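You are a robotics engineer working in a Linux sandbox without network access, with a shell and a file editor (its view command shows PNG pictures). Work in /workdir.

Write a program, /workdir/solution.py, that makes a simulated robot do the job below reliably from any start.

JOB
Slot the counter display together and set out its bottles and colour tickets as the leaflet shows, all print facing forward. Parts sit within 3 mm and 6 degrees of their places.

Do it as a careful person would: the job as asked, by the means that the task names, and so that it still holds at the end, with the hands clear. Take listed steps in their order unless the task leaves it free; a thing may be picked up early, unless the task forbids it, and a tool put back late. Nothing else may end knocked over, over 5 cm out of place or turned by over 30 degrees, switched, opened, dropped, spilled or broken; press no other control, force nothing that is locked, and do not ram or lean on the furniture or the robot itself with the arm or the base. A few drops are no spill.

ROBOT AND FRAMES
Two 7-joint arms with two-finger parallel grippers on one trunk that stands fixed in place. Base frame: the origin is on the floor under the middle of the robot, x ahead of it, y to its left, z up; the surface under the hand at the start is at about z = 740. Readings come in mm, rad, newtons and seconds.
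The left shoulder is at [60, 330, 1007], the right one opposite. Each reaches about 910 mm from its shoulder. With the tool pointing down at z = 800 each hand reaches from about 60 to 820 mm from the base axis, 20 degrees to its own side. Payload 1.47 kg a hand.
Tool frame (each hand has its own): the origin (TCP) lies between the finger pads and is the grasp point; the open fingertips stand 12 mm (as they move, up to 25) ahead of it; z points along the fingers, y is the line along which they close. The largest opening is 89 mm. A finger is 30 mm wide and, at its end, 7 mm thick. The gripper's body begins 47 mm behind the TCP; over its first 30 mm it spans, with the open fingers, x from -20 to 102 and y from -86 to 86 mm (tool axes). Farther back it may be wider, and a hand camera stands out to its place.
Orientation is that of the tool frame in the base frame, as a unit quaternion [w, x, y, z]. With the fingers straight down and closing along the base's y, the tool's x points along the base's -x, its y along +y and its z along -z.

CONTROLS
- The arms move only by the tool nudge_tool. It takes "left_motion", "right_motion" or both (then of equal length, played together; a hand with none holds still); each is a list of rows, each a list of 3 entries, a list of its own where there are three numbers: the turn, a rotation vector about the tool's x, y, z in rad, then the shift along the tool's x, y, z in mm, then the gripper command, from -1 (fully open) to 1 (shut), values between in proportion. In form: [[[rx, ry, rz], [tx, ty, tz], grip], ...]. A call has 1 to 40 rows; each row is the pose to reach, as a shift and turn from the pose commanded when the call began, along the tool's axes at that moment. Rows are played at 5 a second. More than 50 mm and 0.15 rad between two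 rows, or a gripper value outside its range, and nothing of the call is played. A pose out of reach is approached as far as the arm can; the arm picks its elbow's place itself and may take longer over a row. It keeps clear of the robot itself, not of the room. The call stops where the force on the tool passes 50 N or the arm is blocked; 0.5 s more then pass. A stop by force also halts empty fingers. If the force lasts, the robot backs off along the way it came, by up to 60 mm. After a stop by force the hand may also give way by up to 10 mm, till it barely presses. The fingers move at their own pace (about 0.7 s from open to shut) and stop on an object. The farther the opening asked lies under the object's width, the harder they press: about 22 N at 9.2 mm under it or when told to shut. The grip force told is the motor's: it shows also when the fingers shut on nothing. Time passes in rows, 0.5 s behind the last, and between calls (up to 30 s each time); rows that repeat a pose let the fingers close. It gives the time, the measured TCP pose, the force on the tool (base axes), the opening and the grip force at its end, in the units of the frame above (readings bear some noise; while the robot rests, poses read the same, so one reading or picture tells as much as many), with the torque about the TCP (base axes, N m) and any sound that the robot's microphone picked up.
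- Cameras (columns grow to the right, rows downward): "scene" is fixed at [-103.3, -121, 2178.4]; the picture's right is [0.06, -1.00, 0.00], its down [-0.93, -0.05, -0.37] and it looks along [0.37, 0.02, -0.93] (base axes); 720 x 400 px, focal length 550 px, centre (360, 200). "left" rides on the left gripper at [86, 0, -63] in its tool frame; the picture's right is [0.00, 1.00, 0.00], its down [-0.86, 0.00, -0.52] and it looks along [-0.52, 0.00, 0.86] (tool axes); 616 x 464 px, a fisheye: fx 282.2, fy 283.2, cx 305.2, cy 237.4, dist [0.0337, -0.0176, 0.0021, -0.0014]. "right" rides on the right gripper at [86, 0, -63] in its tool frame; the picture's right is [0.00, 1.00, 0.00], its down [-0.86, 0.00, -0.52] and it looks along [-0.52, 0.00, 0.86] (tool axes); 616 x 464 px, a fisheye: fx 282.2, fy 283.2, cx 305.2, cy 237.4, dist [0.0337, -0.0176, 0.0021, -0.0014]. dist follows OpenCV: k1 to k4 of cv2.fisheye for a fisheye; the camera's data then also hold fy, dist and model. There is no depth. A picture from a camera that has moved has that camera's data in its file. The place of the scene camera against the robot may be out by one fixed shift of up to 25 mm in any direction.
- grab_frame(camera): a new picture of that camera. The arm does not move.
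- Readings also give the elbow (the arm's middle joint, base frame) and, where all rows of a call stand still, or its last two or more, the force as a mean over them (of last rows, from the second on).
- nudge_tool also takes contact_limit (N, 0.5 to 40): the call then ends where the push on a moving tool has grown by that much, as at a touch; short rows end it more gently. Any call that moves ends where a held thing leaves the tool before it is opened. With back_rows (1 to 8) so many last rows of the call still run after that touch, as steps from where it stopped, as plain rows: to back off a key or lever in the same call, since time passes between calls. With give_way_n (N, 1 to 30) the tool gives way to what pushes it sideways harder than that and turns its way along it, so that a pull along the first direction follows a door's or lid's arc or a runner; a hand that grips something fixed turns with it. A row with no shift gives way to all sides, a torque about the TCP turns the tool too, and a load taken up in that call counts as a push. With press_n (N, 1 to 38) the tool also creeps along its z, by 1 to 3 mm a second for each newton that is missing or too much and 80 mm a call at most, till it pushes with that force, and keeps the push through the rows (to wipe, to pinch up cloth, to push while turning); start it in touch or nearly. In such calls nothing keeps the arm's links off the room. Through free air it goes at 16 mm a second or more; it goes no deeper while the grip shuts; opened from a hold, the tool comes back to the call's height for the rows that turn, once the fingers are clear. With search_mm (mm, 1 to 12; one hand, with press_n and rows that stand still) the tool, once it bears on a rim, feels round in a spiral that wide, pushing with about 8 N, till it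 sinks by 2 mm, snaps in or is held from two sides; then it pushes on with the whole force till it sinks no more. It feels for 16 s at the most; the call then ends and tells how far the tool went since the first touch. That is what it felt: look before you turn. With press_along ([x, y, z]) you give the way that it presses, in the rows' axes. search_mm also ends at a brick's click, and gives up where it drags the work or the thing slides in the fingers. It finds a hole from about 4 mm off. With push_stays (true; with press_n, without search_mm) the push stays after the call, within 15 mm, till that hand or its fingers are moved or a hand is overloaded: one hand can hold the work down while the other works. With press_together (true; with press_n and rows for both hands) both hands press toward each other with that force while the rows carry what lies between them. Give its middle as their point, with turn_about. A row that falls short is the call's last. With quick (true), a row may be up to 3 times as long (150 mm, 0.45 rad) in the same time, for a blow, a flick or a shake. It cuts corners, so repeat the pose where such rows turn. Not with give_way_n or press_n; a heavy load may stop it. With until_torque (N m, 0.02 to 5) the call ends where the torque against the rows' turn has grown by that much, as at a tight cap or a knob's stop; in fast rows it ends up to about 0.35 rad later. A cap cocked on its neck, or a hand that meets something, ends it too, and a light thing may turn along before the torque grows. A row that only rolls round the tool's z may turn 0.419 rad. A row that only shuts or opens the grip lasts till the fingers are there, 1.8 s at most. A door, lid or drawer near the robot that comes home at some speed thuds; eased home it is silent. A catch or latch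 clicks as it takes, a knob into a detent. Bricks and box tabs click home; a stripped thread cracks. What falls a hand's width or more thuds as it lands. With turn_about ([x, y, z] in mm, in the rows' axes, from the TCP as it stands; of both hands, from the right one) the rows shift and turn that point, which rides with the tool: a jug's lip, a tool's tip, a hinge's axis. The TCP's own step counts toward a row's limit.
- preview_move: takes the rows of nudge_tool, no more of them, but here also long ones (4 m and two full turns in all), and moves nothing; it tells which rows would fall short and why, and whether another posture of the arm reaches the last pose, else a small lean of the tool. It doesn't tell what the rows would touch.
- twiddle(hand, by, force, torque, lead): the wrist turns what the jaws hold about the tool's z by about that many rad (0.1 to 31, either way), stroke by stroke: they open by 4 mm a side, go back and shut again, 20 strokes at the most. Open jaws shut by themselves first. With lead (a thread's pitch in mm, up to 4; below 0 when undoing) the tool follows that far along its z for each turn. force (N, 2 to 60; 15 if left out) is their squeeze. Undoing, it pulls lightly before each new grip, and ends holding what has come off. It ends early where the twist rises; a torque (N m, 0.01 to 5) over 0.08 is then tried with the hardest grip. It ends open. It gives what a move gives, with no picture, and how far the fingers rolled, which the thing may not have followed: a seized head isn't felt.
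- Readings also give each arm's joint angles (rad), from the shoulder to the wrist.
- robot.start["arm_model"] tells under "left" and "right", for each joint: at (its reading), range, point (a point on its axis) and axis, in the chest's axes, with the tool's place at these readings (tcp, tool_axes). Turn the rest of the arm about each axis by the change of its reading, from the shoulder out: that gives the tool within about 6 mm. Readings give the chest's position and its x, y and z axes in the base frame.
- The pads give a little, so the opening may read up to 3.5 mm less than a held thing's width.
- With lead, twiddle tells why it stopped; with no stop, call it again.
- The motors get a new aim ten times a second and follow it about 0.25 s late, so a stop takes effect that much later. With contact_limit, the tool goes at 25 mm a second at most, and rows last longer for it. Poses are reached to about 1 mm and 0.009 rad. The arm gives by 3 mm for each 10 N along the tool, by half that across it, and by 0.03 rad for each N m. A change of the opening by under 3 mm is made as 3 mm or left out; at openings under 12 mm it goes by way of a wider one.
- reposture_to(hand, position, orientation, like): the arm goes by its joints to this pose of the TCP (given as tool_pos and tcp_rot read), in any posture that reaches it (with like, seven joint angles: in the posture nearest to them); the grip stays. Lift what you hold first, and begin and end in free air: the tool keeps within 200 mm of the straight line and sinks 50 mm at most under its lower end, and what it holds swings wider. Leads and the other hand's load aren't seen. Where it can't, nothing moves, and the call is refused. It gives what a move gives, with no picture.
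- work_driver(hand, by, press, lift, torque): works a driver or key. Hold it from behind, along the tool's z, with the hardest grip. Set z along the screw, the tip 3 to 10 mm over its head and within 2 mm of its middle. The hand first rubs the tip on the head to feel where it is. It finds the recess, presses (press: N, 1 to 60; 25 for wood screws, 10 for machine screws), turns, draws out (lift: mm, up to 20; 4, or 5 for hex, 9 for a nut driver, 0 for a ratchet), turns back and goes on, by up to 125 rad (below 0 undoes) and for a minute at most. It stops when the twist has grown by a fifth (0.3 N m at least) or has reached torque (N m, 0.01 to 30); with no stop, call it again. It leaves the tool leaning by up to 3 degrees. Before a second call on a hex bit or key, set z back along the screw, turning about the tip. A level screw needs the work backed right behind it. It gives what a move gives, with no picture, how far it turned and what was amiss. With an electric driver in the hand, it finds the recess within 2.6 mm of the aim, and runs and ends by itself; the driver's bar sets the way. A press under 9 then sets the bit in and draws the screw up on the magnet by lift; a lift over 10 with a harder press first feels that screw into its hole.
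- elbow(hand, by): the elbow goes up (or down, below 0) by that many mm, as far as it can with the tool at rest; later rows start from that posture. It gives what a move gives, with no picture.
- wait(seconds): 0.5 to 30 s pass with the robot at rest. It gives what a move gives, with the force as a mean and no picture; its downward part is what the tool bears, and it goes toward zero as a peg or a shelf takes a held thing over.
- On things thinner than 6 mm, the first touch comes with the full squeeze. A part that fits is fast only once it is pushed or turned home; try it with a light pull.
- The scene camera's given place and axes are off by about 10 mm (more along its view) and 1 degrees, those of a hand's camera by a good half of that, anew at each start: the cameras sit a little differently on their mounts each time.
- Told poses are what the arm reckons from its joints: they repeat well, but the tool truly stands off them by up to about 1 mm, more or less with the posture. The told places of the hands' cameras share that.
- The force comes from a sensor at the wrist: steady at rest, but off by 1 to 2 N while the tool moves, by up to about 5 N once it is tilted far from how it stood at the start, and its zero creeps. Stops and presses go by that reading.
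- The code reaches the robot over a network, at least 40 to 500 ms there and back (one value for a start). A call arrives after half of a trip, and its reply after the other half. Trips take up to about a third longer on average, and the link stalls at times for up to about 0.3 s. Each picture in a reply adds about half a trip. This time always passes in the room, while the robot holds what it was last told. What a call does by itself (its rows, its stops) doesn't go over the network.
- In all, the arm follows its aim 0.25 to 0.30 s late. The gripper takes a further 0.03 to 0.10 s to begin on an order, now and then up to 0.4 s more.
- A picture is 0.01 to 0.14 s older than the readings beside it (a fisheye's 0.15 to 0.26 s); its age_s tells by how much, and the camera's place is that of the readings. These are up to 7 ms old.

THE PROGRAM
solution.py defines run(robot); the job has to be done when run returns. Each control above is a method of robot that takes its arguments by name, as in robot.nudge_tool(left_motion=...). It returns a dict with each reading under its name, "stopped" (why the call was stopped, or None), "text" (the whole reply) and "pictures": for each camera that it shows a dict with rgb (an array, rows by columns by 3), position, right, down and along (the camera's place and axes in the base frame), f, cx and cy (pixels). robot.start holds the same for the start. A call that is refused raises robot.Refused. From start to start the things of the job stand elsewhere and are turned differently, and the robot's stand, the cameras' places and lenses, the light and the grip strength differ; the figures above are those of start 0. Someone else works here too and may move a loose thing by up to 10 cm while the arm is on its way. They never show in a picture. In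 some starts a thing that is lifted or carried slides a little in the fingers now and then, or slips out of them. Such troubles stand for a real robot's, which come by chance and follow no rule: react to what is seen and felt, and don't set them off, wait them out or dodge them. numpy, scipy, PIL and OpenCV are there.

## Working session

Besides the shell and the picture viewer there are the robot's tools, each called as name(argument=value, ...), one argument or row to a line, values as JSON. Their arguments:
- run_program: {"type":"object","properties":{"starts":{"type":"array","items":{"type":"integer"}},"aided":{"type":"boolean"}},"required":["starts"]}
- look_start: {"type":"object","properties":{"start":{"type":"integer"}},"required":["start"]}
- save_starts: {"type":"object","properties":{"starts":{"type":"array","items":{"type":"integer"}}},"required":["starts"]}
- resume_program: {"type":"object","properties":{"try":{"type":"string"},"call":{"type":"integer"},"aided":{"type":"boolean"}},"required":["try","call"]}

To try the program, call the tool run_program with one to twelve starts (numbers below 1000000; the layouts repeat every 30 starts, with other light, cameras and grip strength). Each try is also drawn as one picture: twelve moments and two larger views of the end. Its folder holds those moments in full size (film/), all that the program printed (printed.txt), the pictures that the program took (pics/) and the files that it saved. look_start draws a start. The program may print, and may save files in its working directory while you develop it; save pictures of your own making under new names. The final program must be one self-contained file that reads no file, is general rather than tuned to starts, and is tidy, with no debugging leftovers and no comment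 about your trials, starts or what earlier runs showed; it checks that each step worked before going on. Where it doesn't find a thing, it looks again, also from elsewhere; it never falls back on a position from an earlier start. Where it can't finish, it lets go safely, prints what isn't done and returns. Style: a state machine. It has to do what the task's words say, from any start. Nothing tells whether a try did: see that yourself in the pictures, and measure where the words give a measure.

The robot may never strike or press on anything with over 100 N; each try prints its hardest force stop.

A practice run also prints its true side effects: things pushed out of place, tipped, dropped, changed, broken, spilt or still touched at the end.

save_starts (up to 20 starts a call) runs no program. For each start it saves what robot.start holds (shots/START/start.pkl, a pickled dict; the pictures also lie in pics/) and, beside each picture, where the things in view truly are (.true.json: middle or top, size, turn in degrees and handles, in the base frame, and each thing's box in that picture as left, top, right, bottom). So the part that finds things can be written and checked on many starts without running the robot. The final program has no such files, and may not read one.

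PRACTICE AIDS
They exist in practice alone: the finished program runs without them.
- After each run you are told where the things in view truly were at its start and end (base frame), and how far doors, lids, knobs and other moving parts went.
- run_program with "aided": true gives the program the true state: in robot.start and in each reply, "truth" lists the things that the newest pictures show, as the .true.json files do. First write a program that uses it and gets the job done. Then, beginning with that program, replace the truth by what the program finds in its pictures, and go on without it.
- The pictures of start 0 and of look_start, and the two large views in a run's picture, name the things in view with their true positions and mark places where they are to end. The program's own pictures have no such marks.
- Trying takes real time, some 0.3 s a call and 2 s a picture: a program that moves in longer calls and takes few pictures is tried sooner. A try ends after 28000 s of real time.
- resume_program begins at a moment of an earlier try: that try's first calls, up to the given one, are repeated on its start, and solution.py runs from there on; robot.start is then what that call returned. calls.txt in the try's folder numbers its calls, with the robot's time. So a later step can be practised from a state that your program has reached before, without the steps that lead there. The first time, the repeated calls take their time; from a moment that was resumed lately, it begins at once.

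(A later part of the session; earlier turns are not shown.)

```bash
cd /workdir; sed -n 1,420p src/e_job.py
```

```text
# ---------------------------------------------------------------- the job

# How far off a thing may be before it is fitted: shifts and turns in its own frame.
FIXED = np.array([.01, .01, .01, 1e-5, 1e-5, 1e-5])
FIRM = np.array([.8, .8, .8, .01, .01, .01])
LOOSE = np.array([4, 4, 4, .04, .04, .04])
RESTING = {'panel': (4, 1.5, .7, .04, .004, .01), 'strip': (1, 4, .7, .003, .04, .006),
           'tier': (5, 5, 1, .01, .005, .04), 'bottle': (5, 5, 1, .006, .006, .001),
           'ticket': (.6, 4, .6, .01, .06, .03), 'lying': (1, 5, 5, .1, .02, .001)}
SEATED = {'panel': (.5, .4, .4, .025, .002, .005), 'tier': (.6, 1.5, .6, .003, .01, .004)}
HOLDER_STAGES = {'panel': [(10, 'y')], 'strip': [(10, 'x')], 'ticket': [(10, 'x')]}
SLIDING = np.array([3, .5, 4, .006, .05, .005])
MOST_TRIES, MOST_TROUBLES, SEAT_PLAY, PLAIN, SURE = 9, 60, 3.3, .68, .78


def probes(ways):
    """Offsets (x, y) to try when a thing does not go in."""
    steps = [(0, 0)]
    for size in (1, 2, 3.2) if ways == 'x' else (.7, 1.4, 2.1):
        steps += [(s * size, 0) for s in (1, -1) if 'x' in ways] + [(0, s * size) for s in (1, -1) if 'y' in ways]
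        steps += [(s * size * .8, t * size * .8) for s in (1, -1) for t in (1, -1) if ways == 'xy' and size < 1]
    return np.array(steps)


class Job:
    """The state machine: each state is a method that returns the next state."""

    def __init__(self, robot):
        self.link = Link(robot)
        self.left, self.right = self.arms = Arm(self.link, 'left'), Arm(self.link, 'right')
        self.base, self.room = Thing('base', 'base', base_shape(), 'white'), None
        self.things, self.places = [], []
        self.place, self.grasp, self.origin, self.target = None, None, None, None
        self.troubles, self.reviews, self.variant = 0, 0, 0
        panels = [self.add(Thing(f'{name} side panel', 'panel', panel_shape(), 'teal'), (PANEL_X, y, -12), [(12, 'xy')])
                  for name, y in (('left', SIDE), ('right', -SIDE))]
        for name, height, colour, x, top, notch, line_of_print in (
                ('middle rail', 32, 'green', -20.5, 46, 30, None), ('rear rail', 32, 'green', 39.5, 82, 66, None),
                ('front sign', 44, 'pink', -70, 46, 30, (30, 80, 4.5)), ('header sign', 160, 'pink', 66.5, 142, 111.8, (141, 80, 7))):
            self.add(Thing(name, 'strip', strip_shape(height, colour), colour, lettering=line_of_print), (PANEL_X + x, 0, notch - 28),
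                     [(top - notch + 16, 'y'), (top - notch, 'x')], panels, (x, 0, top))
        self.sign, self.header = self.things[-2:]
        tiers = {colour: self.add(Thing(f'{colour} tier', 'tier', tier_shape(colour), colour), (PANEL_X + x, 0, step - 12),
                                  [(18, 'xy')], panels, (x, 0, step + 18))
                 for colour, x, step in (('cream', -37.5, 46), ('gold', 22.5, 82))}
        for size, radius, height, tier, x, z in (('tall', 18.5, 127, 'gold', 22.5, 82), ('small', 16, 104, 'cream', -37.5, 46)):
            for colour, y in zip(ORDER, COLUMNS):
                self.add(Thing(f'{size} {colour} bottle', 'bottle', bottle_shape(radius, height, colour), colour, 2 * radius),
                         (PANEL_X + x, y, z - POCKET_DEPTH), [(POCKET_DEPTH, 'xy')], [tiers[tier]])
        for colour, y in zip(ORDER, COLUMNS):
            self.add(Thing(f'{colour} ticket', 'ticket', ticket_shape(colour), colour, lettering=(22, 11, 3)),
                     (TICKET_X, y, -TICKET_DEPTH), [(TICKET_DEPTH, 'x')])

    def add(self, thing, seat, *more):
        self.things.append(thing)
        self.places.append(Place(thing, shift(*seat), *more))
        return thing

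    def run(self, state):
        while state:
            DEV.state(self, state)  #DEV
            try:
                state = state()
            except Trouble as trouble:
                DEV.note('TROUBLE', trouble)  #DEV
                self.troubles += 1
                state = self.recover if self.troubles < MOST_TROUBLES else self.stop

    # ---- the room

    def other(self, arm):
        return self.right if arm is self.left else self.left

    def place_of(self, thing):
        return self.places[self.things.index(thing)]

    def missing(self):
        """What has to be looked for; pale things come last, since glare makes others look like them."""
        things = [thing for thing in self.things if thing.pose is None and not thing.given_up]
        return sorted(things, key=lambda thing: thing.colour in ('white', 'cream'))

    def solids(self, *but):
        """The things of the kit that are known, and their holders."""
        things = [thing.boxes() for thing in [self.base, *self.things] if thing.pose is not None and thing not in but]
        return joined(*things, placed(self.room, HOLDERS))

    def obstacles(self, *but):
        """What a hand must keep clear of; where a missing thing may be counts as filled."""
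        if self.room is None:
            return blocks((150, 1200, -900, 900, 700, 1010), (-900, 1200, -900, -520, 0, 1600))
        room, missing = [MAT, TABLE, WALL, LEAFLET, CLOTH], self.missing()
        if any(thing.kind in ('bottle', 'panel') or thing.last_pose is not None for thing in missing):
            room.append(blocks((-247, 450, -678, 680, TABLE_Z, 125)))
        if self.header in missing:
            room.append(blocks((-40, 130, 140, 440, TABLE_Z, 145)))
        return joined(self.solids(*but, *[arm.load for arm in self.arms]), placed(self.room, joined(*room)))

    def body(self, arm):
        return joined(arm.boxes(), *([arm.load.boxes()] if arm.load else []))

    def surroundings(self, arm, margin=20):
        return joined(self.obstacles(), grown(self.body(self.other(arm)), margin))

    def planner(self, place):
        return Planner(self.arms, place, place.goal(self.base), self.obstacles(place.thing))

    def make_room(self, arm, poses):
        """Sends the other hand home if it is near one of the poses. Returns whether it is out of their way."""
        def gap():
            return min(clearance(arm.boxes(pose), self.other(arm).boxes(), 70) for pose in poses)

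        if gap() < 70:
            self.go_home(self.other(arm))
        return gap() > 15

    def travel(self, arm, goal, opening=None):
        """Takes a hand to a pose, sending the other one home if it is in the way. Returns whether there was a way."""
        if arm.gap(goal, self.other(arm).boxes(), opening) > 20 and arm.go(goal, self.surroundings(arm), opening):
            return True
        self.go_home(self.other(arm))
        return arm.gap(goal, self.other(arm).boxes(), opening) > 12 and arm.go(goal, self.surroundings(arm, 10), opening)

    def go_home(self, arm):
        """Takes an empty hand to its rest if there is a way, if need be after the other hand."""
        def went(arm):
            return not arm.load and (apart(arm.pose, arm.rest)[0] < 10 or arm.go(arm.rest, self.surroundings(arm, 5)))

        return went(arm) or not arm.load and went(self.other(arm)) and went(arm)

    # ---- looking

    def snap(self, *arms):
        self.link.call('wait', seconds=.5)
        robot = joined(*[arm.boxes() for arm in self.arms])
        views = [View(self.link.call('grab_frame', camera=arm.name)['pictures'][arm.name], arm.camera, robot) for arm in arms]
        DEV.views(views)  #DEV
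        return views

    def look(self, arm, focus, azimuth, slope, distance, roll=None, screens=joined()):
        """A picture of the focus from about the wished direction, in a list that is empty if there is no way there."""
        obstacles, screens, tried = self.surroundings(arm), joined(screens, self.other(arm).boxes()[12:]), 0
        for pose in viewpoints(arm, focus, azimuth, slope, distance, roll)[:600]:
            if not hidden(carried(pose, CAMERA_PLACE), np.array([focus]), screens)[0] and arm.gap(pose, obstacles) >= 22:
                if arm.go(pose, obstacles):
                    return self.snap(arm)
                tried += 1
                if tried > 5:
                    break
        return []

    def tour(self, arm, sights):
        """Pictures of points of the work place, each given with its direction and distance."""
        self.go_home(self.other(arm))
        return [view for point, *how in sights for view in self.look(arm, carried(self.room, point), *how)]

    def look_round(self, point, distance):
        """Pictures of a point from above and from several sides, by the hands that are near enough."""
        arms = sorted(self.arms, key=lambda arm: np.linalg.norm(arm.shoulder - point))
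        arms, local = arms[:1 + (np.linalg.norm(arms[1].shoulder - point) < 900)], carried(inverse(self.room), point)
        sights = [[(0, 82), (45, 50), (-45, 50)], [(0, 55), (-50, 45)]]
        return [view for arm, ways in list(zip(arms, sights))[::-1]
                for view in self.tour(arm, [(local, arm.bearing(point) + arm.side * aside, slope, distance) for aside, slope in ways])]

    def floored(self, points):
        """Points of the work place, each put on whatever is there to lie on."""
        points = points * [1, 1, 0] + [0, 0, TABLE_Z]
        for boxes, height in ((MAT, MAT_Z), (self.base.shape.boxes, 0)):
            points[inside(points * [1, 1, 0] + boxes[0, 0] * [0, 0, 1], grown(boxes, 12)), 2] = height
        return points

    def below(self, point):
        """The point of the table under a point."""
        return carried(self.room, carried(inverse(self.room), point) * [1, 1, 0] + TABLE_Z * UP)

    def ground(self, xs, ys):
        """Points of a grid over the work place, but not behind the leaflet."""
        points = self.floored(lattice(np.eye(4), xs, ys)[:, :3, 3])
        return points[(points[:, 0] < 200) | (points[:, 1] > -140)]

    def grounded(self, thing):
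        """The thing's pose, set on the ground if it is nearly there."""
        middle = carried(inverse(self.room), thing.middle())
        above = middle[2] - self.floored(middle[None])[0, 2] - (thing.diameter / 2 if thing.lies() else thing.shape.middle[2])
        return raised(thing.pose, -above * (abs(above) < 10))

    def scattered(self, thing, views, step, attitudes):
        """Poses all over the table in which the thing would show its colour."""
        points = self.ground(np.arange(-245, 300, step), np.arange(-670, 560, step))
        middle = carried(attitudes[0], thing.shape.middle)
        points = points[tinted(views, thing.colour, carried(self.room, points + [0, 0, middle[2]]))]
        poses = np.tile(np.array(attitudes)[:, None], (1, len(points), 1, 1))
        poses[..., :3, 3] += points
        return self.room @ poses.reshape(-1, 4, 4)

    def guesses(self, thing, views, fallen):
        """Yields sets of poses that the thing may have, with their coarseness; fallen adds the lying ones."""
        if thing.kind == 'bottle':
            yield self.scattered(thing, views, 4, [np.eye(4)]), 3.5
            if fallen:
                lying = shift(0, 0, thing.diameter / 2) @ turn('y', 90) @ shift(0, 0, -thing.shape.height / 2)
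                yield self.scattered(thing, views, 6, [turn('z', yaw) @ lying for yaw in range(0, 180, 12)]), 5
        elif thing.kind == 'tier':
            yield self.scattered(thing, views, 7, [turn('z', yaw) for yaw in range(-90, 90, 4)]), 6
        else:
            holders, xs, ys, attitudes = {
                'panel': (PANEL_HOLDERS, around(30, 3), [0], [turn('x', lean) for lean in (-4, -2, 0, 2, 4)]),
                'strip': (STRIP_HOLDERS, [0], around(36, 3), [turn('y', lean) for lean in (-5, -3, -1.5, 0, 1.5, 3, 5)]),
                'ticket': (TICKET_HOLDERS, [0], around(8, 2), [turn('y', lean) for lean in (-6, 0, 6)])}[thing.kind]
            taken = [other.pose[:3, 3] for other in self.things if other.pose is not None and other.kind == thing.kind]
            for holder in (self.room @ holder for holder in holders):
                if not any((abs(carried(inverse(holder), foot)) < (max(xs) + 8, max(ys) + 8, 8)).all() for foot in taken):
                    yield lattice(holder, xs, ys, attitudes), 2
        place = self.place_of(thing)
        if place.tries and all(taker.done for taker in place.takers):
            yield np.array([raised(place.goal(self.base), height) for height in range(0, round(place.depth) + 4, 2)]), 2

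    def best_fit(self, thing, views, options, anchors=None):
        """Fits the thing from each option (seed, doubt, pivot), and leaves it at the best.

        The first option is favoured, and so is its attitude. Returns the share of the outline that was found.
        """
        results, start = [], {other: other.pose for other in anchors or {}}
        for seed, doubt, pivot in options:
            for other, pose in {**start, thing: seed}.items():
                other.pose = pose
            doubts = {**(anchors or {}), thing: np.array(doubt)}
            hits, count = fit(views, doubts, self.solids, pivots={thing: pivot})[thing]
            twist = 90 - abs(90 - apart(thing.pose, options[0][0])[1])
            score = hits - .4 * count - (5 + .03 * count) * bool(results) - (twist / 3) ** 2
            if not results or share_of(hits, count) > results[0][1] + .04:
                results.append((score, share_of(hits, count), {other: other.pose for other in doubts}))
        _, share, poses = max(results, key=lambda result: result[0])
        for other, pose in poses.items():
            other.pose = pose
        return share

    def confirm(self, thing, views):
        """Measures again a thing that should be about where it was. Returns the share of its outline found."""
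        if thing.astray:
            return self.best_fit(thing, views, [(thing.pose, 2 * FIRM, thing.pose)])
        doubt = np.array(RESTING['lying' if thing.lies() else thing.kind], float)
        if abs(carried(inverse(self.room), thing.pose[:3, 3])[2] - MAT_Z) > 10 and thing.kind != 'bottle':
            doubt = np.maximum(doubt, FIRM)
        seeds = [thing.pose]
        if thing.kind in ('panel', 'strip'):
            leans = [thing.pose @ turn('x' if thing.kind == 'panel' else 'y', lean) for lean in around(8, .5)]
            seeds += likeliest(views, thing, np.array(leans), 2, self.solids(thing), 1)
        share = self.best_fit(thing, views, [(seed, doubt, seed) for seed in seeds])
        if thing.kind in ('tier', 'bottle'):
            seeds = [self.grounded(thing)]
            if thing.kind == 'tier' or thing.lies():
                length, middle = np.eye(3)[2 if thing.lies() else 1], frame(thing.middle())
                for spin in (0, 180) if thing.lies() else (0,):
                    slides = [middle @ turn('z', spin) @ inverse(middle) @ seeds[0] @ frame(length * step) for step in around(36, 2)]
                    seeds += likeliest(views, thing, np.array(slides), 2, self.solids(thing), 2)
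            share = self.best_fit(thing, views, [(seed, doubt, seed) for seed in seeds])
        return share

    def orient(self, thing, views):
        """Of the poses in which a fallen thing looks much the same, gives it the one that its outline and print agree with."""
        def agreement(pose):
            thing.pose = pose
            hits, count = fit(views, {thing: FIRM}, self.solids, (2.5, 2))[thing]
            return hits - .4 * count

        quarters = range(0, 360, 90) if thing.kind == 'ticket' else (0,)
        same, flipped = thing.turned(np.eye(4), turn('y', 180))
        thing.pose = flipped if thing.kind not in ('panel', 'ticket') and agreement(flipped) > agreement(same) + 2 else same
        if thing.lettering:
            poses = thing.turned(*[turn('z', face) @ turn('x', quarter) for face in (0, 180) for quarter in quarters])
            plain = [lettering(views, thing, pose, self.solids(thing)) for pose in poses]
            DEV.note('print', thing.name, [value and round(100 * value) for value in plain])  #DEV
            unseen = .05 if thing.kind == 'ticket' else .03
            thing.pose = poses[np.argmax([(unseen if value is None else value) + .005 * (k == 0) for k, value in enumerate(plain)])]

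    def fit_fallen(self, thing, views, poses):
        """Fits a thing of any attitude near the best of the poses. Returns the share of its outline that was found."""
        results = [(0, 0, None)]
        for thing.pose in homed(views, thing, poses, self.solids(thing), 4) if len(poses) else ():
            self.orient(thing, views)
            hits, count = fit(views, {thing: LOOSE}, self.solids)[thing]
            results.append((hits - .4 * count, share_of(hits, count), thing.pose))
        _, share, thing.pose = max(results, key=lambda result: result[0])
        return share

    def locate(self, thing, views, enough, span):
        """Searches the views for a thing whose place is not known; enough is the share of outline needed.

        With a span it may also be lying, and within that of its last place it may have fallen in any way.
        """
        found, others = [(0, None, False)], self.solids(thing)
        for poses, depth in self.guesses(thing, views, span > 0):
            seeds = likeliest(views, thing, poses, depth, others, 20 if depth > 2 else 1)
            for seed in [seed for seed in seeds if clearance(placed(seed, thing.shape.core), others) > -5][:4]:
                if max(result[0] for result in found) < SURE:
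                    thing.pose = seed
                    found.append((self.confirm(thing, views), thing.pose, False))
                    thing.pose = None
            if max(result[0] for result in found) > PLAIN:
                break
        if span and thing.last_pose is not None and max(result[0] for result in found) < SURE:
            barred = joined(grown(others, 3), placed(self.room, joined(LEAFLET, *[CLOTH] * (thing.colour == 'teal'))))
            poses = tumbled(views, thing, self.below(thing.last_place()), span, grown(others, -.5), barred)
            found.append((self.fit_fallen(thing, views, poses) - .06, thing.pose, True))
        share, pose, astray = max(found, key=lambda result: result[0])
        thing.pose, thing.astray = (pose, astray) if share > enough else (None, False)
        if share > enough:
            thing.vouched = thing.last_pose is not None and np.linalg.norm(thing.middle() - thing.last_place()) < 4
        DEV.found(self, thing, [round(f[0], 2) * (-1) ** f[2] for f in found[1:]]) if span or share > enough else 0  #DEV

    def locate_missing(self, views, enough, span=130):
        """Takes first what is plainly there, so that it cannot be mistaken for the rest."""
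        for thing in self.missing():
            self.locate(thing, views, PLAIN if thing.last_pose is None else SURE, 0)
        for thing in self.missing():
            self.locate(thing, views, enough, span)

    def take_stock(self, views, enough, span):
        """Notes what has gone and what is there; a fallen thing counts as found only after a closer look."""
        sought = self.missing()
        DEV.dump(self, 'stock', views, sought)  #DEV
        self.locate_missing(views, enough, span)
        unfound = self.missing()
        self.recheck([thing for thing in self.things if thing not in sought], views)
        if self.missing() != unfound:
            sought += [thing for thing in self.missing() if thing not in sought]
            self.locate_missing(views, enough, span)
        for thing in sought:
            if thing.astray:
                closer = views[-4:] + self.look_round(thing.middle(), 220)
                before = thing.pose  #DEV
                share = self.fit_fallen(thing, closer, np.array([thing.pose]))
                DEV.fitted(self, 'close', closer, [thing], share, before) if share else 0  #DEV
                thing.vouched = thing.astray = share > .62
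                thing.pose = thing.pose if thing.astray else None

    def recheck(self, things, views):
        """Marks as missing the things that the views should show where they were last seen, and do not."""
        for thing in things:
            if thing.pose is not None and not thing.vouched:
                pose = thing.pose
                hits, count = fit(views, {thing: LOOSE / 2}, self.solids, (4, 2.5, 2))[thing]
                thing.pose = pose
                if count > 30 and hits < .25 * count:
                    DEV.note('NOTE gone', thing.name, round(hits), count)  #DEV
                    thing.lose()

    def anchors(self):
        """The base and the things that take the present one, set back into their seats: they tie the views to the display."""
        for taker in self.place.takers:
            seat = self.place_of(taker).goal(self.base)
            off = inverse(seat) @ taker.pose
            taker.pose = seat @ (turn('x', np.degrees(off[2, 1])) if taker.kind == 'panel' else shift(0, off[1, 3], 0))
        return {self.base: FIXED, **{taker: np.array(SEATED[taker.kind]) for taker in self.place.takers}}

    def read_marks(self, views):
        """Gives each colour the column that the base marks with it."""
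        marks = carried(self.base.pose, [[(MARK_X, y + along, 0) for along in around(12, 4)] for y in COLUMNS])
        seen = {colour: np.zeros(len(COLUMNS)) for colour in ORDER}
        for view, colour in itertools.product(views, ORDER):
            match = view.match(colour) * (view.rgb.mean(2) if colour == 'white' else 1)
            seen[colour] += (sample(match, view.project(marks)) * view.shows(view.project(marks))).mean(1)
        order = max(itertools.permutations(ORDER), key=lambda order: sum(seen[colour][k] for k, colour in enumerate(order)) + (order == ORDER))
        DEV.note('marks' if order == ORDER else 'NOTE marks', order, {colour: seen[colour].round(1) for colour in ORDER})  #DEV
        for place in self.places:
            if place.thing.kind in ('bottle', 'ticket'):
                place.seat[1, 3] = COLUMNS[order.index(place.thing.colour)]

    # ---- states: getting ready

    def raise_arms(self):
        for arm in self.arms:
            arm.asked_opening = 30
            self.link.call('elbow', hand=arm.name, by=300)
            arm.play(line(arm.pose, raised(arm.pose, max(0, arm.rest[2, 3] - arm.pose[2, 3])), 20))
        for arm in self.arms:
            arm.straighten(arm.rest)
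        return self.find_base

    def spot_base(self, view, near, span, step):
        """The base's pose by one view alone, within span of a pose; None if it is not plainly seen."""
        poses = lattice(near, around(span, step), around(span, step), [turn('z', .55 * step * k) for k in range(-2, 3)])
        found = [(PLAIN, None)]
        for seed in likeliest([view], self.base, poses, .9 * step, joined(), 3):
            if step > 5:
                seed = self.spot_base(view, seed, 24, 4)
            if seed is not None:
                self.base.pose, doubts = seed, {self.base: np.array([15, 15, 6, .004, .004, .08])}
                found.append((share_of(*fit([view], doubts, lambda thing: joined(), (8, 5, 3, 2))[self.base]), self.base.pose))
        DEV.note('base', step, [round(r[0], 2) for r in found[1:]]) if step > 5 else 0  #DEV
        return max(found, key=lambda result: result[0])[1]

    def find_base(self):
        self.room = None
        for arm in self.arms:
            arm.camera.mount = np.eye(4)
        sights = [(self.left, 580, 50), (self.right, 580, 50), (self.left, 480, 150), (self.right, 680, -100)]
        for arm, x, y in np.roll(sights, -self.troubles, 0):
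            focus = np.array([x, y, 766.])
            for view in self.look(arm, focus, arm.bearing(focus), 62, 420):
                self.room = self.base.pose = self.spot_base(view, frame(focus), 250, 10)
            if self.room is not None:
                return self.survey
            self.go_home(arm)
        print('the base was not found')
        return self.stop

    def survey(self):
        """Calibrates both cameras on the base, and finds every part."""
        close, wide = [], []
        for arm, sights in ((self.left, [((-160, 0, 0), -20, 52, 260), ((-60, 290, 0), 0, 52, 320), ((0, 290, 0), -30, 78, 340)]),
                            (self.right, [((-140, -60, 0), 30, 55, 280), ((20, -200, 50), 50, 45, 300),
                                          ((-90, -280, 20), 10, 80, 340), ((-40, -460, 0), -10, 68, 340)])):
            bearing = arm.bearing(self.room[:3, 3])
            close += self.tour(arm, [((0, 0, 0), bearing, slope, distance, 180 - arm.side * roll) for slope, distance, roll in
                                     ((72, 270, -90), (55, 260, -10), (80, 300, 70), (55, 250, 130))])
            wide += self.tour(arm, sights)
        spotted = [self.spot_base(view, self.room, 32, 4) for view in close]
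```

```bash
cd /workdir; sed -n 421,830p src/e_job.py
```

```text
        self.base.pose = screw(np.median([unscrew(pose) for pose in spotted + [self.room] if pose is not None], axis=0))
        doubts = {self.base: np.array([8, 8, 5, .002, .002, .02])}
        fit(close + wide, doubts, lambda thing: joined(), (14, 9, 6, 4), mounts=True)
        if share_of(*fit(close + wide, doubts, lambda thing: joined(), (3, 2), mounts=True)[self.base]) < .75:
            raise Trouble('the cameras do not agree on the base')
        self.room = self.base.pose
        self.locate_missing(wide, .55)
        share = share_of(*fit(close + wide, doubts, self.solids, (2.5, 2), mounts=True)[self.base])  #DEV
        fit(close + wide, doubts, self.solids, (2.5, 2), mounts=True)
        self.room = self.base.pose
        DEV.calibrated(self, share, close, wide)  #DEV
        self.read_marks(close)
        return self.choose

    def search(self):
        """Looks for what is missing: where it was last, and then from further places each time."""
        right = [((-90, -280, 20), 10, 78, 340), ((-60, -520, 0), -20, 75, 300), ((-40, -480, 0), -30, 50, 300)]
        left = [((-90, 280, 0), 0, 75, 340), ((40, 300, 0), -10, 58, 320), ((-120, 40, 0), -30, 62, 300)]
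        far = [((200, 250, 0), -10, 60, 300), ((180, 0, 0), -30, 62, 320), ((60, 480, 0), 20, 65, 320)]
        middle = [((-120, -60, 0), 30, 62, 300), ((150, -150, 0), 20, 65, 320), ((0, 0, 0), 40, 70, 320)]
        rounds, first, views = [(self.right, right), (self.right, middle), (self.left, left), (self.left, far)], self.missing()[0], []
        if first.kind in ('strip', 'tier'):
            rounds = rounds[2:] + rounds[1::-1]
        for thing in self.missing():
            if thing.pose is None and thing.last_pose is not None:
                self.take_stock(self.look_round(self.below(thing.last_place()), 300), .55, 130)
        for (arm, sights), enough in zip(rounds * 2, (.55, .5, .5, .5, .45, .42, .42)):
            if self.missing():
                views = views[-3:] * (enough < .5) + self.tour(arm, sights)
                self.take_stock(views, enough, 260)
        for thing in self.missing():
            print(f'the {thing.name} was not found')
            thing.given_up = True
        return self.choose

    # ---- states: one thing

    def choose(self):
        """Takes up the next step of the leaflet, or what has to come before it."""
        if self.missing():
            return self.search
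        for place in self.places:
            if place.thing.pose is not None and place.tries and not place.thing.done:
                place.thing.done = place.is_filled(self.base)
        todo = [place for place in self.places if not place.thing.done and not place.thing.given_up
                and all(taker.done for taker in place.takers)]
        if not todo:
            return self.review
        alike = [place for place in todo if place.takers == todo[0].takers and place.thing.kind == 'bottle']
        place = min(alike, key=lambda place: (place.tries // 3, place.thing.lies()), default=todo[0])
        place.tries += 1
        if place.tries > MOST_TRIES:
            place.thing.given_up = True
            return self.choose
        thing, loose = place.thing, [other.thing for other in self.places if other is not place and other.thing.pose is not None
                                     and not other.thing.given_up and other.misfit(self.base)[0] > 20]
        in_the_way = [other for other in loose if clearance(other.boxes(), placed(self.base.pose, DISPLAY)) < 0
                      or (thing, other) == (self.sign, self.header) and clearance(thing.boxes(), other.boxes(), 60) < 60]
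        if in_the_way or thing.kind == 'bottle' and thing.lies() or thing.kind == 'ticket' and thing.astray:
            self.place = self.spare_place((in_the_way + [thing])[0])
        else:
            self.place = place
        self.variant = (place.tries - 1) // 2
        return self.approach

    def spare_place(self, thing):
        """The free holder or spot of the mat where a thing is easiest to set down for the time being."""
        def is_free(spot):
            boxes = placed(self.room @ spot, thing.shape.boxes)
            if not holders:
                return clearance(boxes, self.solids(thing), 45) >= 45
            return all(clearance(boxes, other.boxes(), 45) >= (45 if thing is self.header and other is self.sign else 3)
                       for other in self.things if other.pose is not None and other is not thing)

        holders = {'panel': PANEL_HOLDERS, 'strip': STRIP_HOLDERS, 'ticket': TICKET_HOLDERS}.get(thing.kind)
        spots = holders or [shift(*point) for point in self.ground(np.arange(-190, 150, 45), np.arange(-400, 401, 45)) if point[2] == MAT_Z]
        spots = [self.room @ spot for spot in spots if is_free(spot)]
        spots.sort(key=lambda spot: np.linalg.norm(spot[:3, 3] - thing.middle()))
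        places = [Place(thing, inverse(self.base.pose) @ spot, HOLDER_STAGES.get(thing.kind, []), final=False) for spot in spots[:25]]
        if not places:
            raise Trouble(f'there is no room for the {thing.name}')
        return min(places, key=lambda place: min([grasp.cost for grasp in self.planner(place).direct(1)], default=np.inf))

    def approach(self):
        """Brings a hand to the thing, and makes sure that it and its neighbours are still there."""
        thing, goal, planner, count = self.place.thing, self.place.goal(self.base), self.planner(self.place), 6 + 3 * self.variant
        grasps = planner.direct(count)
        if thing.astray or thing.lies():
            grasps = [grasp for grasp in grasps if grasp.cost < 18 or not thing.astray]
            grasps += [chain[0] for chain in planner.relays(count)] if len(grasps) < count else []
        for grasp in grasps[3 * self.variant:] + grasps[:3 * self.variant]:
            arm, poses = grasp.arm, [grasp.taking(thing)] + ([] if grasp.spin is None else [grasp.giving(goal)])
            hover = perch(arm, poses[0], 50, self.obstacles(), grasp.opening, 10, grasp.way(thing))
            if hover is not None and self.make_room(arm, poses):
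                DEV.plan(self, grasp, goal, grasps)  #DEV
                if self.travel(arm, hover, grasp.opening):
                    break
        else:
            raise Trouble(f'there is no way to grasp the {thing.name}')
        self.grasp, views, before = grasp, self.snap(arm), thing.pose
        share = self.confirm(thing, views)
        DEV.fitted(self, 'hover', views, [thing], share, before)  #DEV
        if share < .35:
            thing.pose = before
            if not thing.vouched:
                thing.lose()
        self.recheck([other for other in self.things if other is not thing and not other.done and other.pose is not None
                      and np.linalg.norm(other.middle() - hover[:3, 3]) < 260], views)
        if self.missing() or apart(thing.pose, before)[0] > 8 or self.place.final and self.place.is_filled(self.base):
            return self.choose
        return self.take

    def take(self):
        """Shuts the fingers on the thing and lifts it; at a fallen one they first feel for what it lies on."""
        thing, grasp, arm = self.place.thing, self.grasp, self.grasp.arm
        pose, way, thing.vouched = grasp.taking(thing), grasp.way(thing), False
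        if arm.feel(arm.eased(raised(pose, 32, way)), 4, 5) or arm.feel(raised(pose, 12, way), 3, 4):
            return self.back_off
        if arm.feel(*((raised(pose, -2.5, way), 3, 1.5) if thing.astray else (pose, 3, 3))):
            DEV.note('floor', (arm.pose - pose)[:3, 3] @ way)  #DEV
            if not thing.astray or (arm.pose - pose)[:3, 3] @ way > 5:
                return self.back_off
            pose = raised(arm.aim, max(0, tip_length(grasp.width) - tip_length(grasp.opening) - .4), way)
        arm.set_fingers(0, pose)
        DEV.note('closed', arm.read('opening'), grasp.width, arm.read('wrist_force'))  #DEV
        if abs(arm.read('opening') - grasp.width + 1) > 3.5:
            return self.back_off
        self.origin, others = thing.pose, self.solids(thing)
        lift = next((height for height in range(14, 70, 6) if clearance(placed(raised(thing.pose, height), thing.shape.boxes), others) > 3), 14)
        arm.load, arm.grip, arm.width = thing, grasp.grip, arm.read('opening')
        if arm.feel(raised(pose, lift), 10, 4) and arm.feel(raised(pose, lift), 18, 2):
            arm.feel(pose, 3, 2)
            arm.load = None
            return self.back_off
        return self.carry

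    def back_off(self):
        """Leaves a thing that could not be taken, to look at it afresh."""
        DEV.note('NOTE back off', self.place.thing.name)  #DEV
        arm = self.grasp.arm
        arm.set_fingers(self.grasp.opening)
        if self.place.thing.astray:
            arm.feel(arm.eased(backed(arm.aim, 40)), 10, 4)
        self.rise(arm)
        self.place.thing.lose()
        return self.choose

    def rise(self, arm):
        """Feels a hand's way up into free air."""
        arm.sag = 0
        for _ in range(6):
            if arm.gap(arm.pose, self.obstacles()) > 8 or arm.feel(arm.eased(raised(arm.aim, 18)), 10, 4):
                break

    def hold_out(self):
        """Brings the held thing to where the other hand can take it. Returns the grasp for that hand."""
        giver, planner = self.grasp.arm, self.planner(self.place)
        self.grasp.grip, self.grasp.cost = giver.grip, 0
        chains = planner.relays(4 + self.place.tries, self.grasp)
        for chain in chains[self.place.tries // 2:] + chains[:self.place.tries // 2]:
            pose = planner.meeting(*chain[:2])[1] @ giver.grip
            if max(apart(pose, giver.pose)) < .5 or self.travel(giver, pose):
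                return chain[1]
        raise Trouble(f'there is no way to hand the {self.place.thing.name} over')

    def present(self):
        """Shows the thing to the other hand, which is to take it by a better grip."""
        giver, thing = self.grasp.arm, self.place.thing
        taker, thing.astray, giver.sag = self.other(giver), True, SAG / 2
        self.go_home(taker)
        self.hold_out()
        focus, distance = thing.middle(), 150 + thing.shape.half.max()
        views = self.snap(giver) + [view for aside, slope in ((-35, 55), (35, 35)) for view in self.look(
            taker, focus, taker.bearing(focus) + aside, slope, distance, screens=joined(self.solids(thing)))]
        if self.measure_held(views) > .35:
            self.orient(thing, views)
            giver.grip = inverse(thing.pose) @ giver.pose
        thing.pose, giver.sag = giver.pose @ inverse(giver.grip), 0
        return self.receive

    def receive(self):
        """The free hand takes hold; the other one lets go only when it has."""
        giver, thing = self.grasp.arm, self.place.thing
        taker, grasp = self.other(giver), self.hold_out()
        hover, retreat = backed(thing.pose @ grasp.grip, grasp.stand_off(thing, self.grasp)), self.grasp.stand_off(thing, grasp)
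        if not taker.go(hover, self.surroundings(taker, 8), grasp.opening):
            raise Trouble(f'the {taker.name} hand does not get to the {thing.name}')
        taker.settle(hover)
        if self.best_fit(thing, self.snap(*self.arms), [(thing.pose, 1.5 * FIRM, giver.pose)]) > .35:
            giver.grip = inverse(thing.pose) @ giver.pose
        pose = giver.pose @ inverse(giver.grip) @ grasp.grip
        met = taker.feel(backed(pose, 30), 3, 5) or taker.feel(pose, 3, 3)
        if not met or apart(taker.pose, pose)[0] < 3:
            taker.set_fingers(0)
        DEV.note('received', met, apart(taker.pose, pose), taker.read('opening'), grasp.width, taker.read('wrist_force'))  #DEV
        if abs(taker.read('opening') - grasp.width + 1) > 3.5:
            taker.set_fingers(grasp.opening)
            taker.feel(hover, 8, 4)
            raise Trouble(f'the {taker.name} hand did not get hold of the {thing.name}')
        giver.load, taker.load, taker.grip, taker.width, self.grasp = None, thing, grasp.grip, taker.read('opening'), grasp
        giver.set_fingers(giver.width + 10)
        giver.feel(backed(giver.aim, retreat), 5, 5)
        self.go_home(giver)
        return self.carry

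    def carry(self):
        """Brings the thing over its place, if possible so high that it may slide in the fingers on the way."""
        arm, place = self.grasp.arm, self.place
        if self.grasp.spin is None:
            return self.present
        self.target = place.goal(self.base) @ turn('z', self.grasp.spin)
        for arm.sag in (SAG, SAG / 2, 0):
            hover = perch(arm, self.target @ arm.grip, place.depth + 18 + arm.sag, self.obstacles(), None, 9)
            if hover is not None and self.travel(arm, hover):
                return self.align
        raise Trouble(f'there is no way to the place of the {place.thing.name}')

    def measure_held(self, views):
        """Fits the thing in the fingers, where it may have slid, together with its takers."""
        arm, thing = self.grasp.arm, self.place.thing
        pads, wide = arm.pose @ shift(0, 0, tip_length(arm.width) - 10), min(self.place.tries, 2)
        up, doubt = square_to(pads[:3, 1], UP), SLIDING + self.grasp.odd * np.eye(6)[3] * .04
        slides = [raised(pads, -drop, up) @ shift(x, 0, 0) @ turn('y', angle) @ turn('x', roll) @ inverse(pads) @ thing.pose
                  for x in around(4 * wide, 4) for drop in range(-4 * wide, 37, 4) for angle in around(9 * wide, 3)
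                  for roll in around(5 * self.grasp.odd, 5)]
        seeds = likeliest(views, thing, np.array(slides), 3, self.solids(thing), 2)
        before = thing.pose  #DEV
        share = self.best_fit(thing, views, [(thing.pose, FIRM, thing.pose)] + [(seed, doubt, pads) for seed in seeds], self.anchors())
        DEV.fitted(self, 'held', views, [thing, self.base, *self.place.takers], share, before)  #DEV
        return share

    def align(self):
        """The free hand looks at the thing and its place, from other sides at each try."""
        arm, place, thing, watcher = self.grasp.arm, self.place, self.place.thing, self.other(self.grasp.arm)
        focus, small = carried(self.target, (0, 0, place.depth + 22)), thing.kind in ('bottle', 'ticket')
        azimuths = [(-40,) if small else (-72, -20), (-60, -5), (-85, -35)][(place.tries - 1) % 3]
        distance = {'panel': 240, 'bottle': 240, 'ticket': 180}.get(thing.kind, 280)
        views = [view for azimuth in azimuths for view in self.look(watcher, focus, azimuth * watcher.side, 36, distance, screens=self.solids(thing))]
        views += self.snap(arm) if thing.kind not in ('panel', 'strip') or not views else []
        if self.measure_held(views) < .35:
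            thing.pose = arm.pose @ inverse(arm.grip)
            if place.tries % 3 == 1:
                raise Trouble(f'the {thing.name} is not seen in the fingers')
        before = thing.pose
        if thing.astray:
            self.orient(thing, views)
        arm.grip, arm.sag = inverse(thing.pose) @ arm.pose, 0
        self.target = place.goal(self.base) @ turn('z', self.grasp.spin)
        seated = self.target @ arm.grip
        if apart(before, thing.pose)[1] > 45 or place.final and (arm.strain(seated) == np.inf or clearance(arm.boxes(seated), self.obstacles()) < -4):
            return self.put_back
        return self.insert

    def stand(self):
        """Where the held thing's foot is from its seat."""
        return self.place.thing.pose[:3, 3] - self.target[:3, 3]

    def lower(self, offset, height, force, step):
        """Steers the held thing's foot to a point over its seat. Returns whether it met something."""
        arm = self.grasp.arm
        axes = (self.target @ arm.grip)[:3, :3]
        lever = axes @ arm.asked_axes.T @ (arm.pose - self.place.thing.pose)[:3, 3]
        met = arm.feel(frame(self.target[:3, 3] + [*offset, height] + lever, axes), force, step)
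        DEV.lowered(self, height, offset, met)  #DEV
        return met

    def wriggle(self, offset):
        """Finds the way on for a thing that has caught on an edge. Returns the offset that lets it pass."""
        caught = self.stand()[2]
        ways = min(self.place.stages, key=lambda stage: abs(stage[0] - caught))[1]
        for probe in probes(ways):
            there = offset + probe
            if probe.any() and ways == 'x':
                self.lower(self.stand()[:2], caught - .7, 6, 1)
                self.lower(there, caught - .7, 4, .4)
                there = np.array([self.stand()[0], offset[1]])
            elif probe.any():
                self.lower(self.stand()[:2], caught + 1.8, 5, 2)
                self.lower(there, caught + 1.2, 5, 2)
            if not self.lower(there, caught - 3.5, 2.5 if probe.any() else 4, .9) or self.stand()[2] < max(SEAT_PLAY, caught - 2):
                return there
        raise Trouble(f'the {self.place.thing.name} does not go in')

    def insert(self):
        """Feels the thing down into its seat."""
        arm, place, offset = self.grasp.arm, self.place, np.zeros(2)
        if arm.feel(arm.eased(raised(self.target @ arm.grip, place.depth + 14)), 3, 4):
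            raise Trouble(f'the {place.thing.name} met something over its place')
        arm.settle(raised(self.target @ arm.grip, place.depth + 9))
        marks = [(place.depth + 5, 2)]
        for height, _ in [*place.stages, (0, '')]:
            marks += [(height + 2, 2.5), (height - 2.5, .9)]
        for height, step in marks:
            while height < self.stand()[2] - .5 and self.lower(offset, height, 2.5, step):
                if self.stand()[2] < SEAT_PLAY or not place.stages:
                    return self.release
                offset = self.wriggle(offset)
        if not self.lower(offset, -9, 2.5, .9):
            raise Trouble(f'nothing bears the {place.thing.name}')
        return self.release

    def release(self):
        """Lets go; a long thing could have turned in the fingers, so a picture has to show both its ends down."""
        arm, place, thing = self.grasp.arm, self.place, self.place.thing
        if place.entry:
            aside = carried(inverse(self.base.pose @ place.seat), thing.pose[:3, 3])[1]
            if abs(aside) > 1:
                arm.feel(shift(*self.base.pose[:3, 1] * -aside) @ arm.aim, 3, 1)
        if thing.kind in ('panel', 'strip', 'tier') and self.measure_held(self.snap(self.other(arm))) > .45:
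            ends = thing.shape.points[thing.shape.points[:, 2] < 13]
            if (carried(inverse(self.target) @ thing.pose, ends) - ends)[:, 2].max() > 5:
                arm.grip = inverse(thing.pose) @ arm.pose
                raise Trouble(f'the {thing.name} is not down in its seat')
        thing.pose, others, here = self.target, self.obstacles(), arm.aim
        room = [(min(1.5, clearance(arm.boxes(shift(-back, 0, 0) @ here, arm.width + more), others)) - back / 9, more, back)
                for more in (5.5, 8) + (11,) * (thing.kind != 'tier') for back in (0, 1.5)]
        _, more, back = max(room)
        arm.load, thing.astray, here = None, False, shift(-back, 0, 0) @ here
        arm.set_fingers(arm.width + more, here)
        return self.withdraw

    def withdraw(self):
        arm = self.grasp.arm
        here = arm.aim
        arm.feel(raised(here, 16), 6, 4)
        hover = perch(arm, here, 45, self.obstacles(), None, 10)
        if hover is None or arm.feel(arm.eased(raised(here, 34)), 6, 5) or arm.feel(hover, 6, 5):
            self.rise(arm)
        return self.inspect

    def inspect(self):
        """Checks that the thing stays where it belongs."""
        place, thing, views = self.place, self.place.thing, self.snap(*self.arms)
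        heights = np.array([raised(self.target, height) for height in np.arange(0, place.depth + 4, 3)])
        seeds = likeliest(views, thing, heights, 2.5, self.solids(thing), 1)
        options = [(self.target, SEATED.get(thing.kind, FIRM), self.target)] + [(seed, LOOSE, seed) for seed in seeds]
        share = self.best_fit(thing, views, options, self.anchors()) if place.final else self.confirm(thing, views)
        DEV.fitted(self, 'inspect', views, [thing, self.base, *place.takers], share, self.target)  #DEV
        DEV.note('misfit', *np.round(place.misfit(self.base), 2))  #DEV
        if share < .35:
            thing.lose()
        for arm in self.arms:
            arm.snags = []
        return self.choose

    # ---- states: trouble and the end

    def recover(self):
        """Gets the hands into free air, and goes on from what is then in them."""
        if self.room is None or self.place is None:
            return self.raise_arms
        for arm in self.arms:
            if arm.load and not arm.holds():
                arm.load.lose()
                arm.load = None
                arm.set_fingers(arm.width + 8)
            self.rise(arm)
        if self.grasp and self.grasp.arm.load:
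            if self.place.tries % 3 == 0 and self.place.final:
                return self.put_back
            self.place.tries += 1
            return self.carry if self.place.tries <= MOST_TRIES else self.stop
        for arm in self.arms:
            self.go_home(arm)
        return self.choose

    def put_back(self):
        """Gets a new grip on a thing that will not go in: where it came from or, if it had fallen, with the other hand."""
        thing = self.place.thing
        self.grasp.spin = None if thing.astray else 0
        if not thing.astray:
            self.place = Place(thing, inverse(self.base.pose) @ self.origin, HOLDER_STAGES.get(thing.kind, []), final=False)
        return self.carry

    def review(self):
        """Looks the whole display over, and once more takes up what is not as it should be."""
        self.reviews += 1
        views = self.tour(self.left, [((-20, 20, 60), -25, 40, 300)]) + self.tour(self.right, [((-20, -20, 60), 25, 40, 300)])
        DEV.review(self, views)  #DEV
        self.recheck(self.things, views)
        if self.reviews > 1 or all(thing.done for thing in self.things):
            return self.stop
        for place in self.places:
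            place.thing.given_up, place.tries = False, min(place.tries, MOST_TRIES - 3)
        return self.choose

    def stop(self):
        """Sets down what is still held, takes the hands away and tells how the job stands."""
        for arm in self.arms:
            try:
                if arm.load:
                    arm.feel(raised(arm.pose, -150), 3, 4)
                    arm.load = None
                    arm.set_fingers(arm.width + 10)
                    self.rise(arm)
                self.go_home(arm)
            except Trouble as trouble:
                print(f'trouble: {trouble}')
        undone = [thing.name for thing in self.things if not thing.done]
        print('not done: ' + ', '.join(undone) if undone else 'the display is complete')
        DEV.finish(self)  #DEV
        return None


def run(robot):
    job = Job(robot)
    job.run(job.raise_arms)
```

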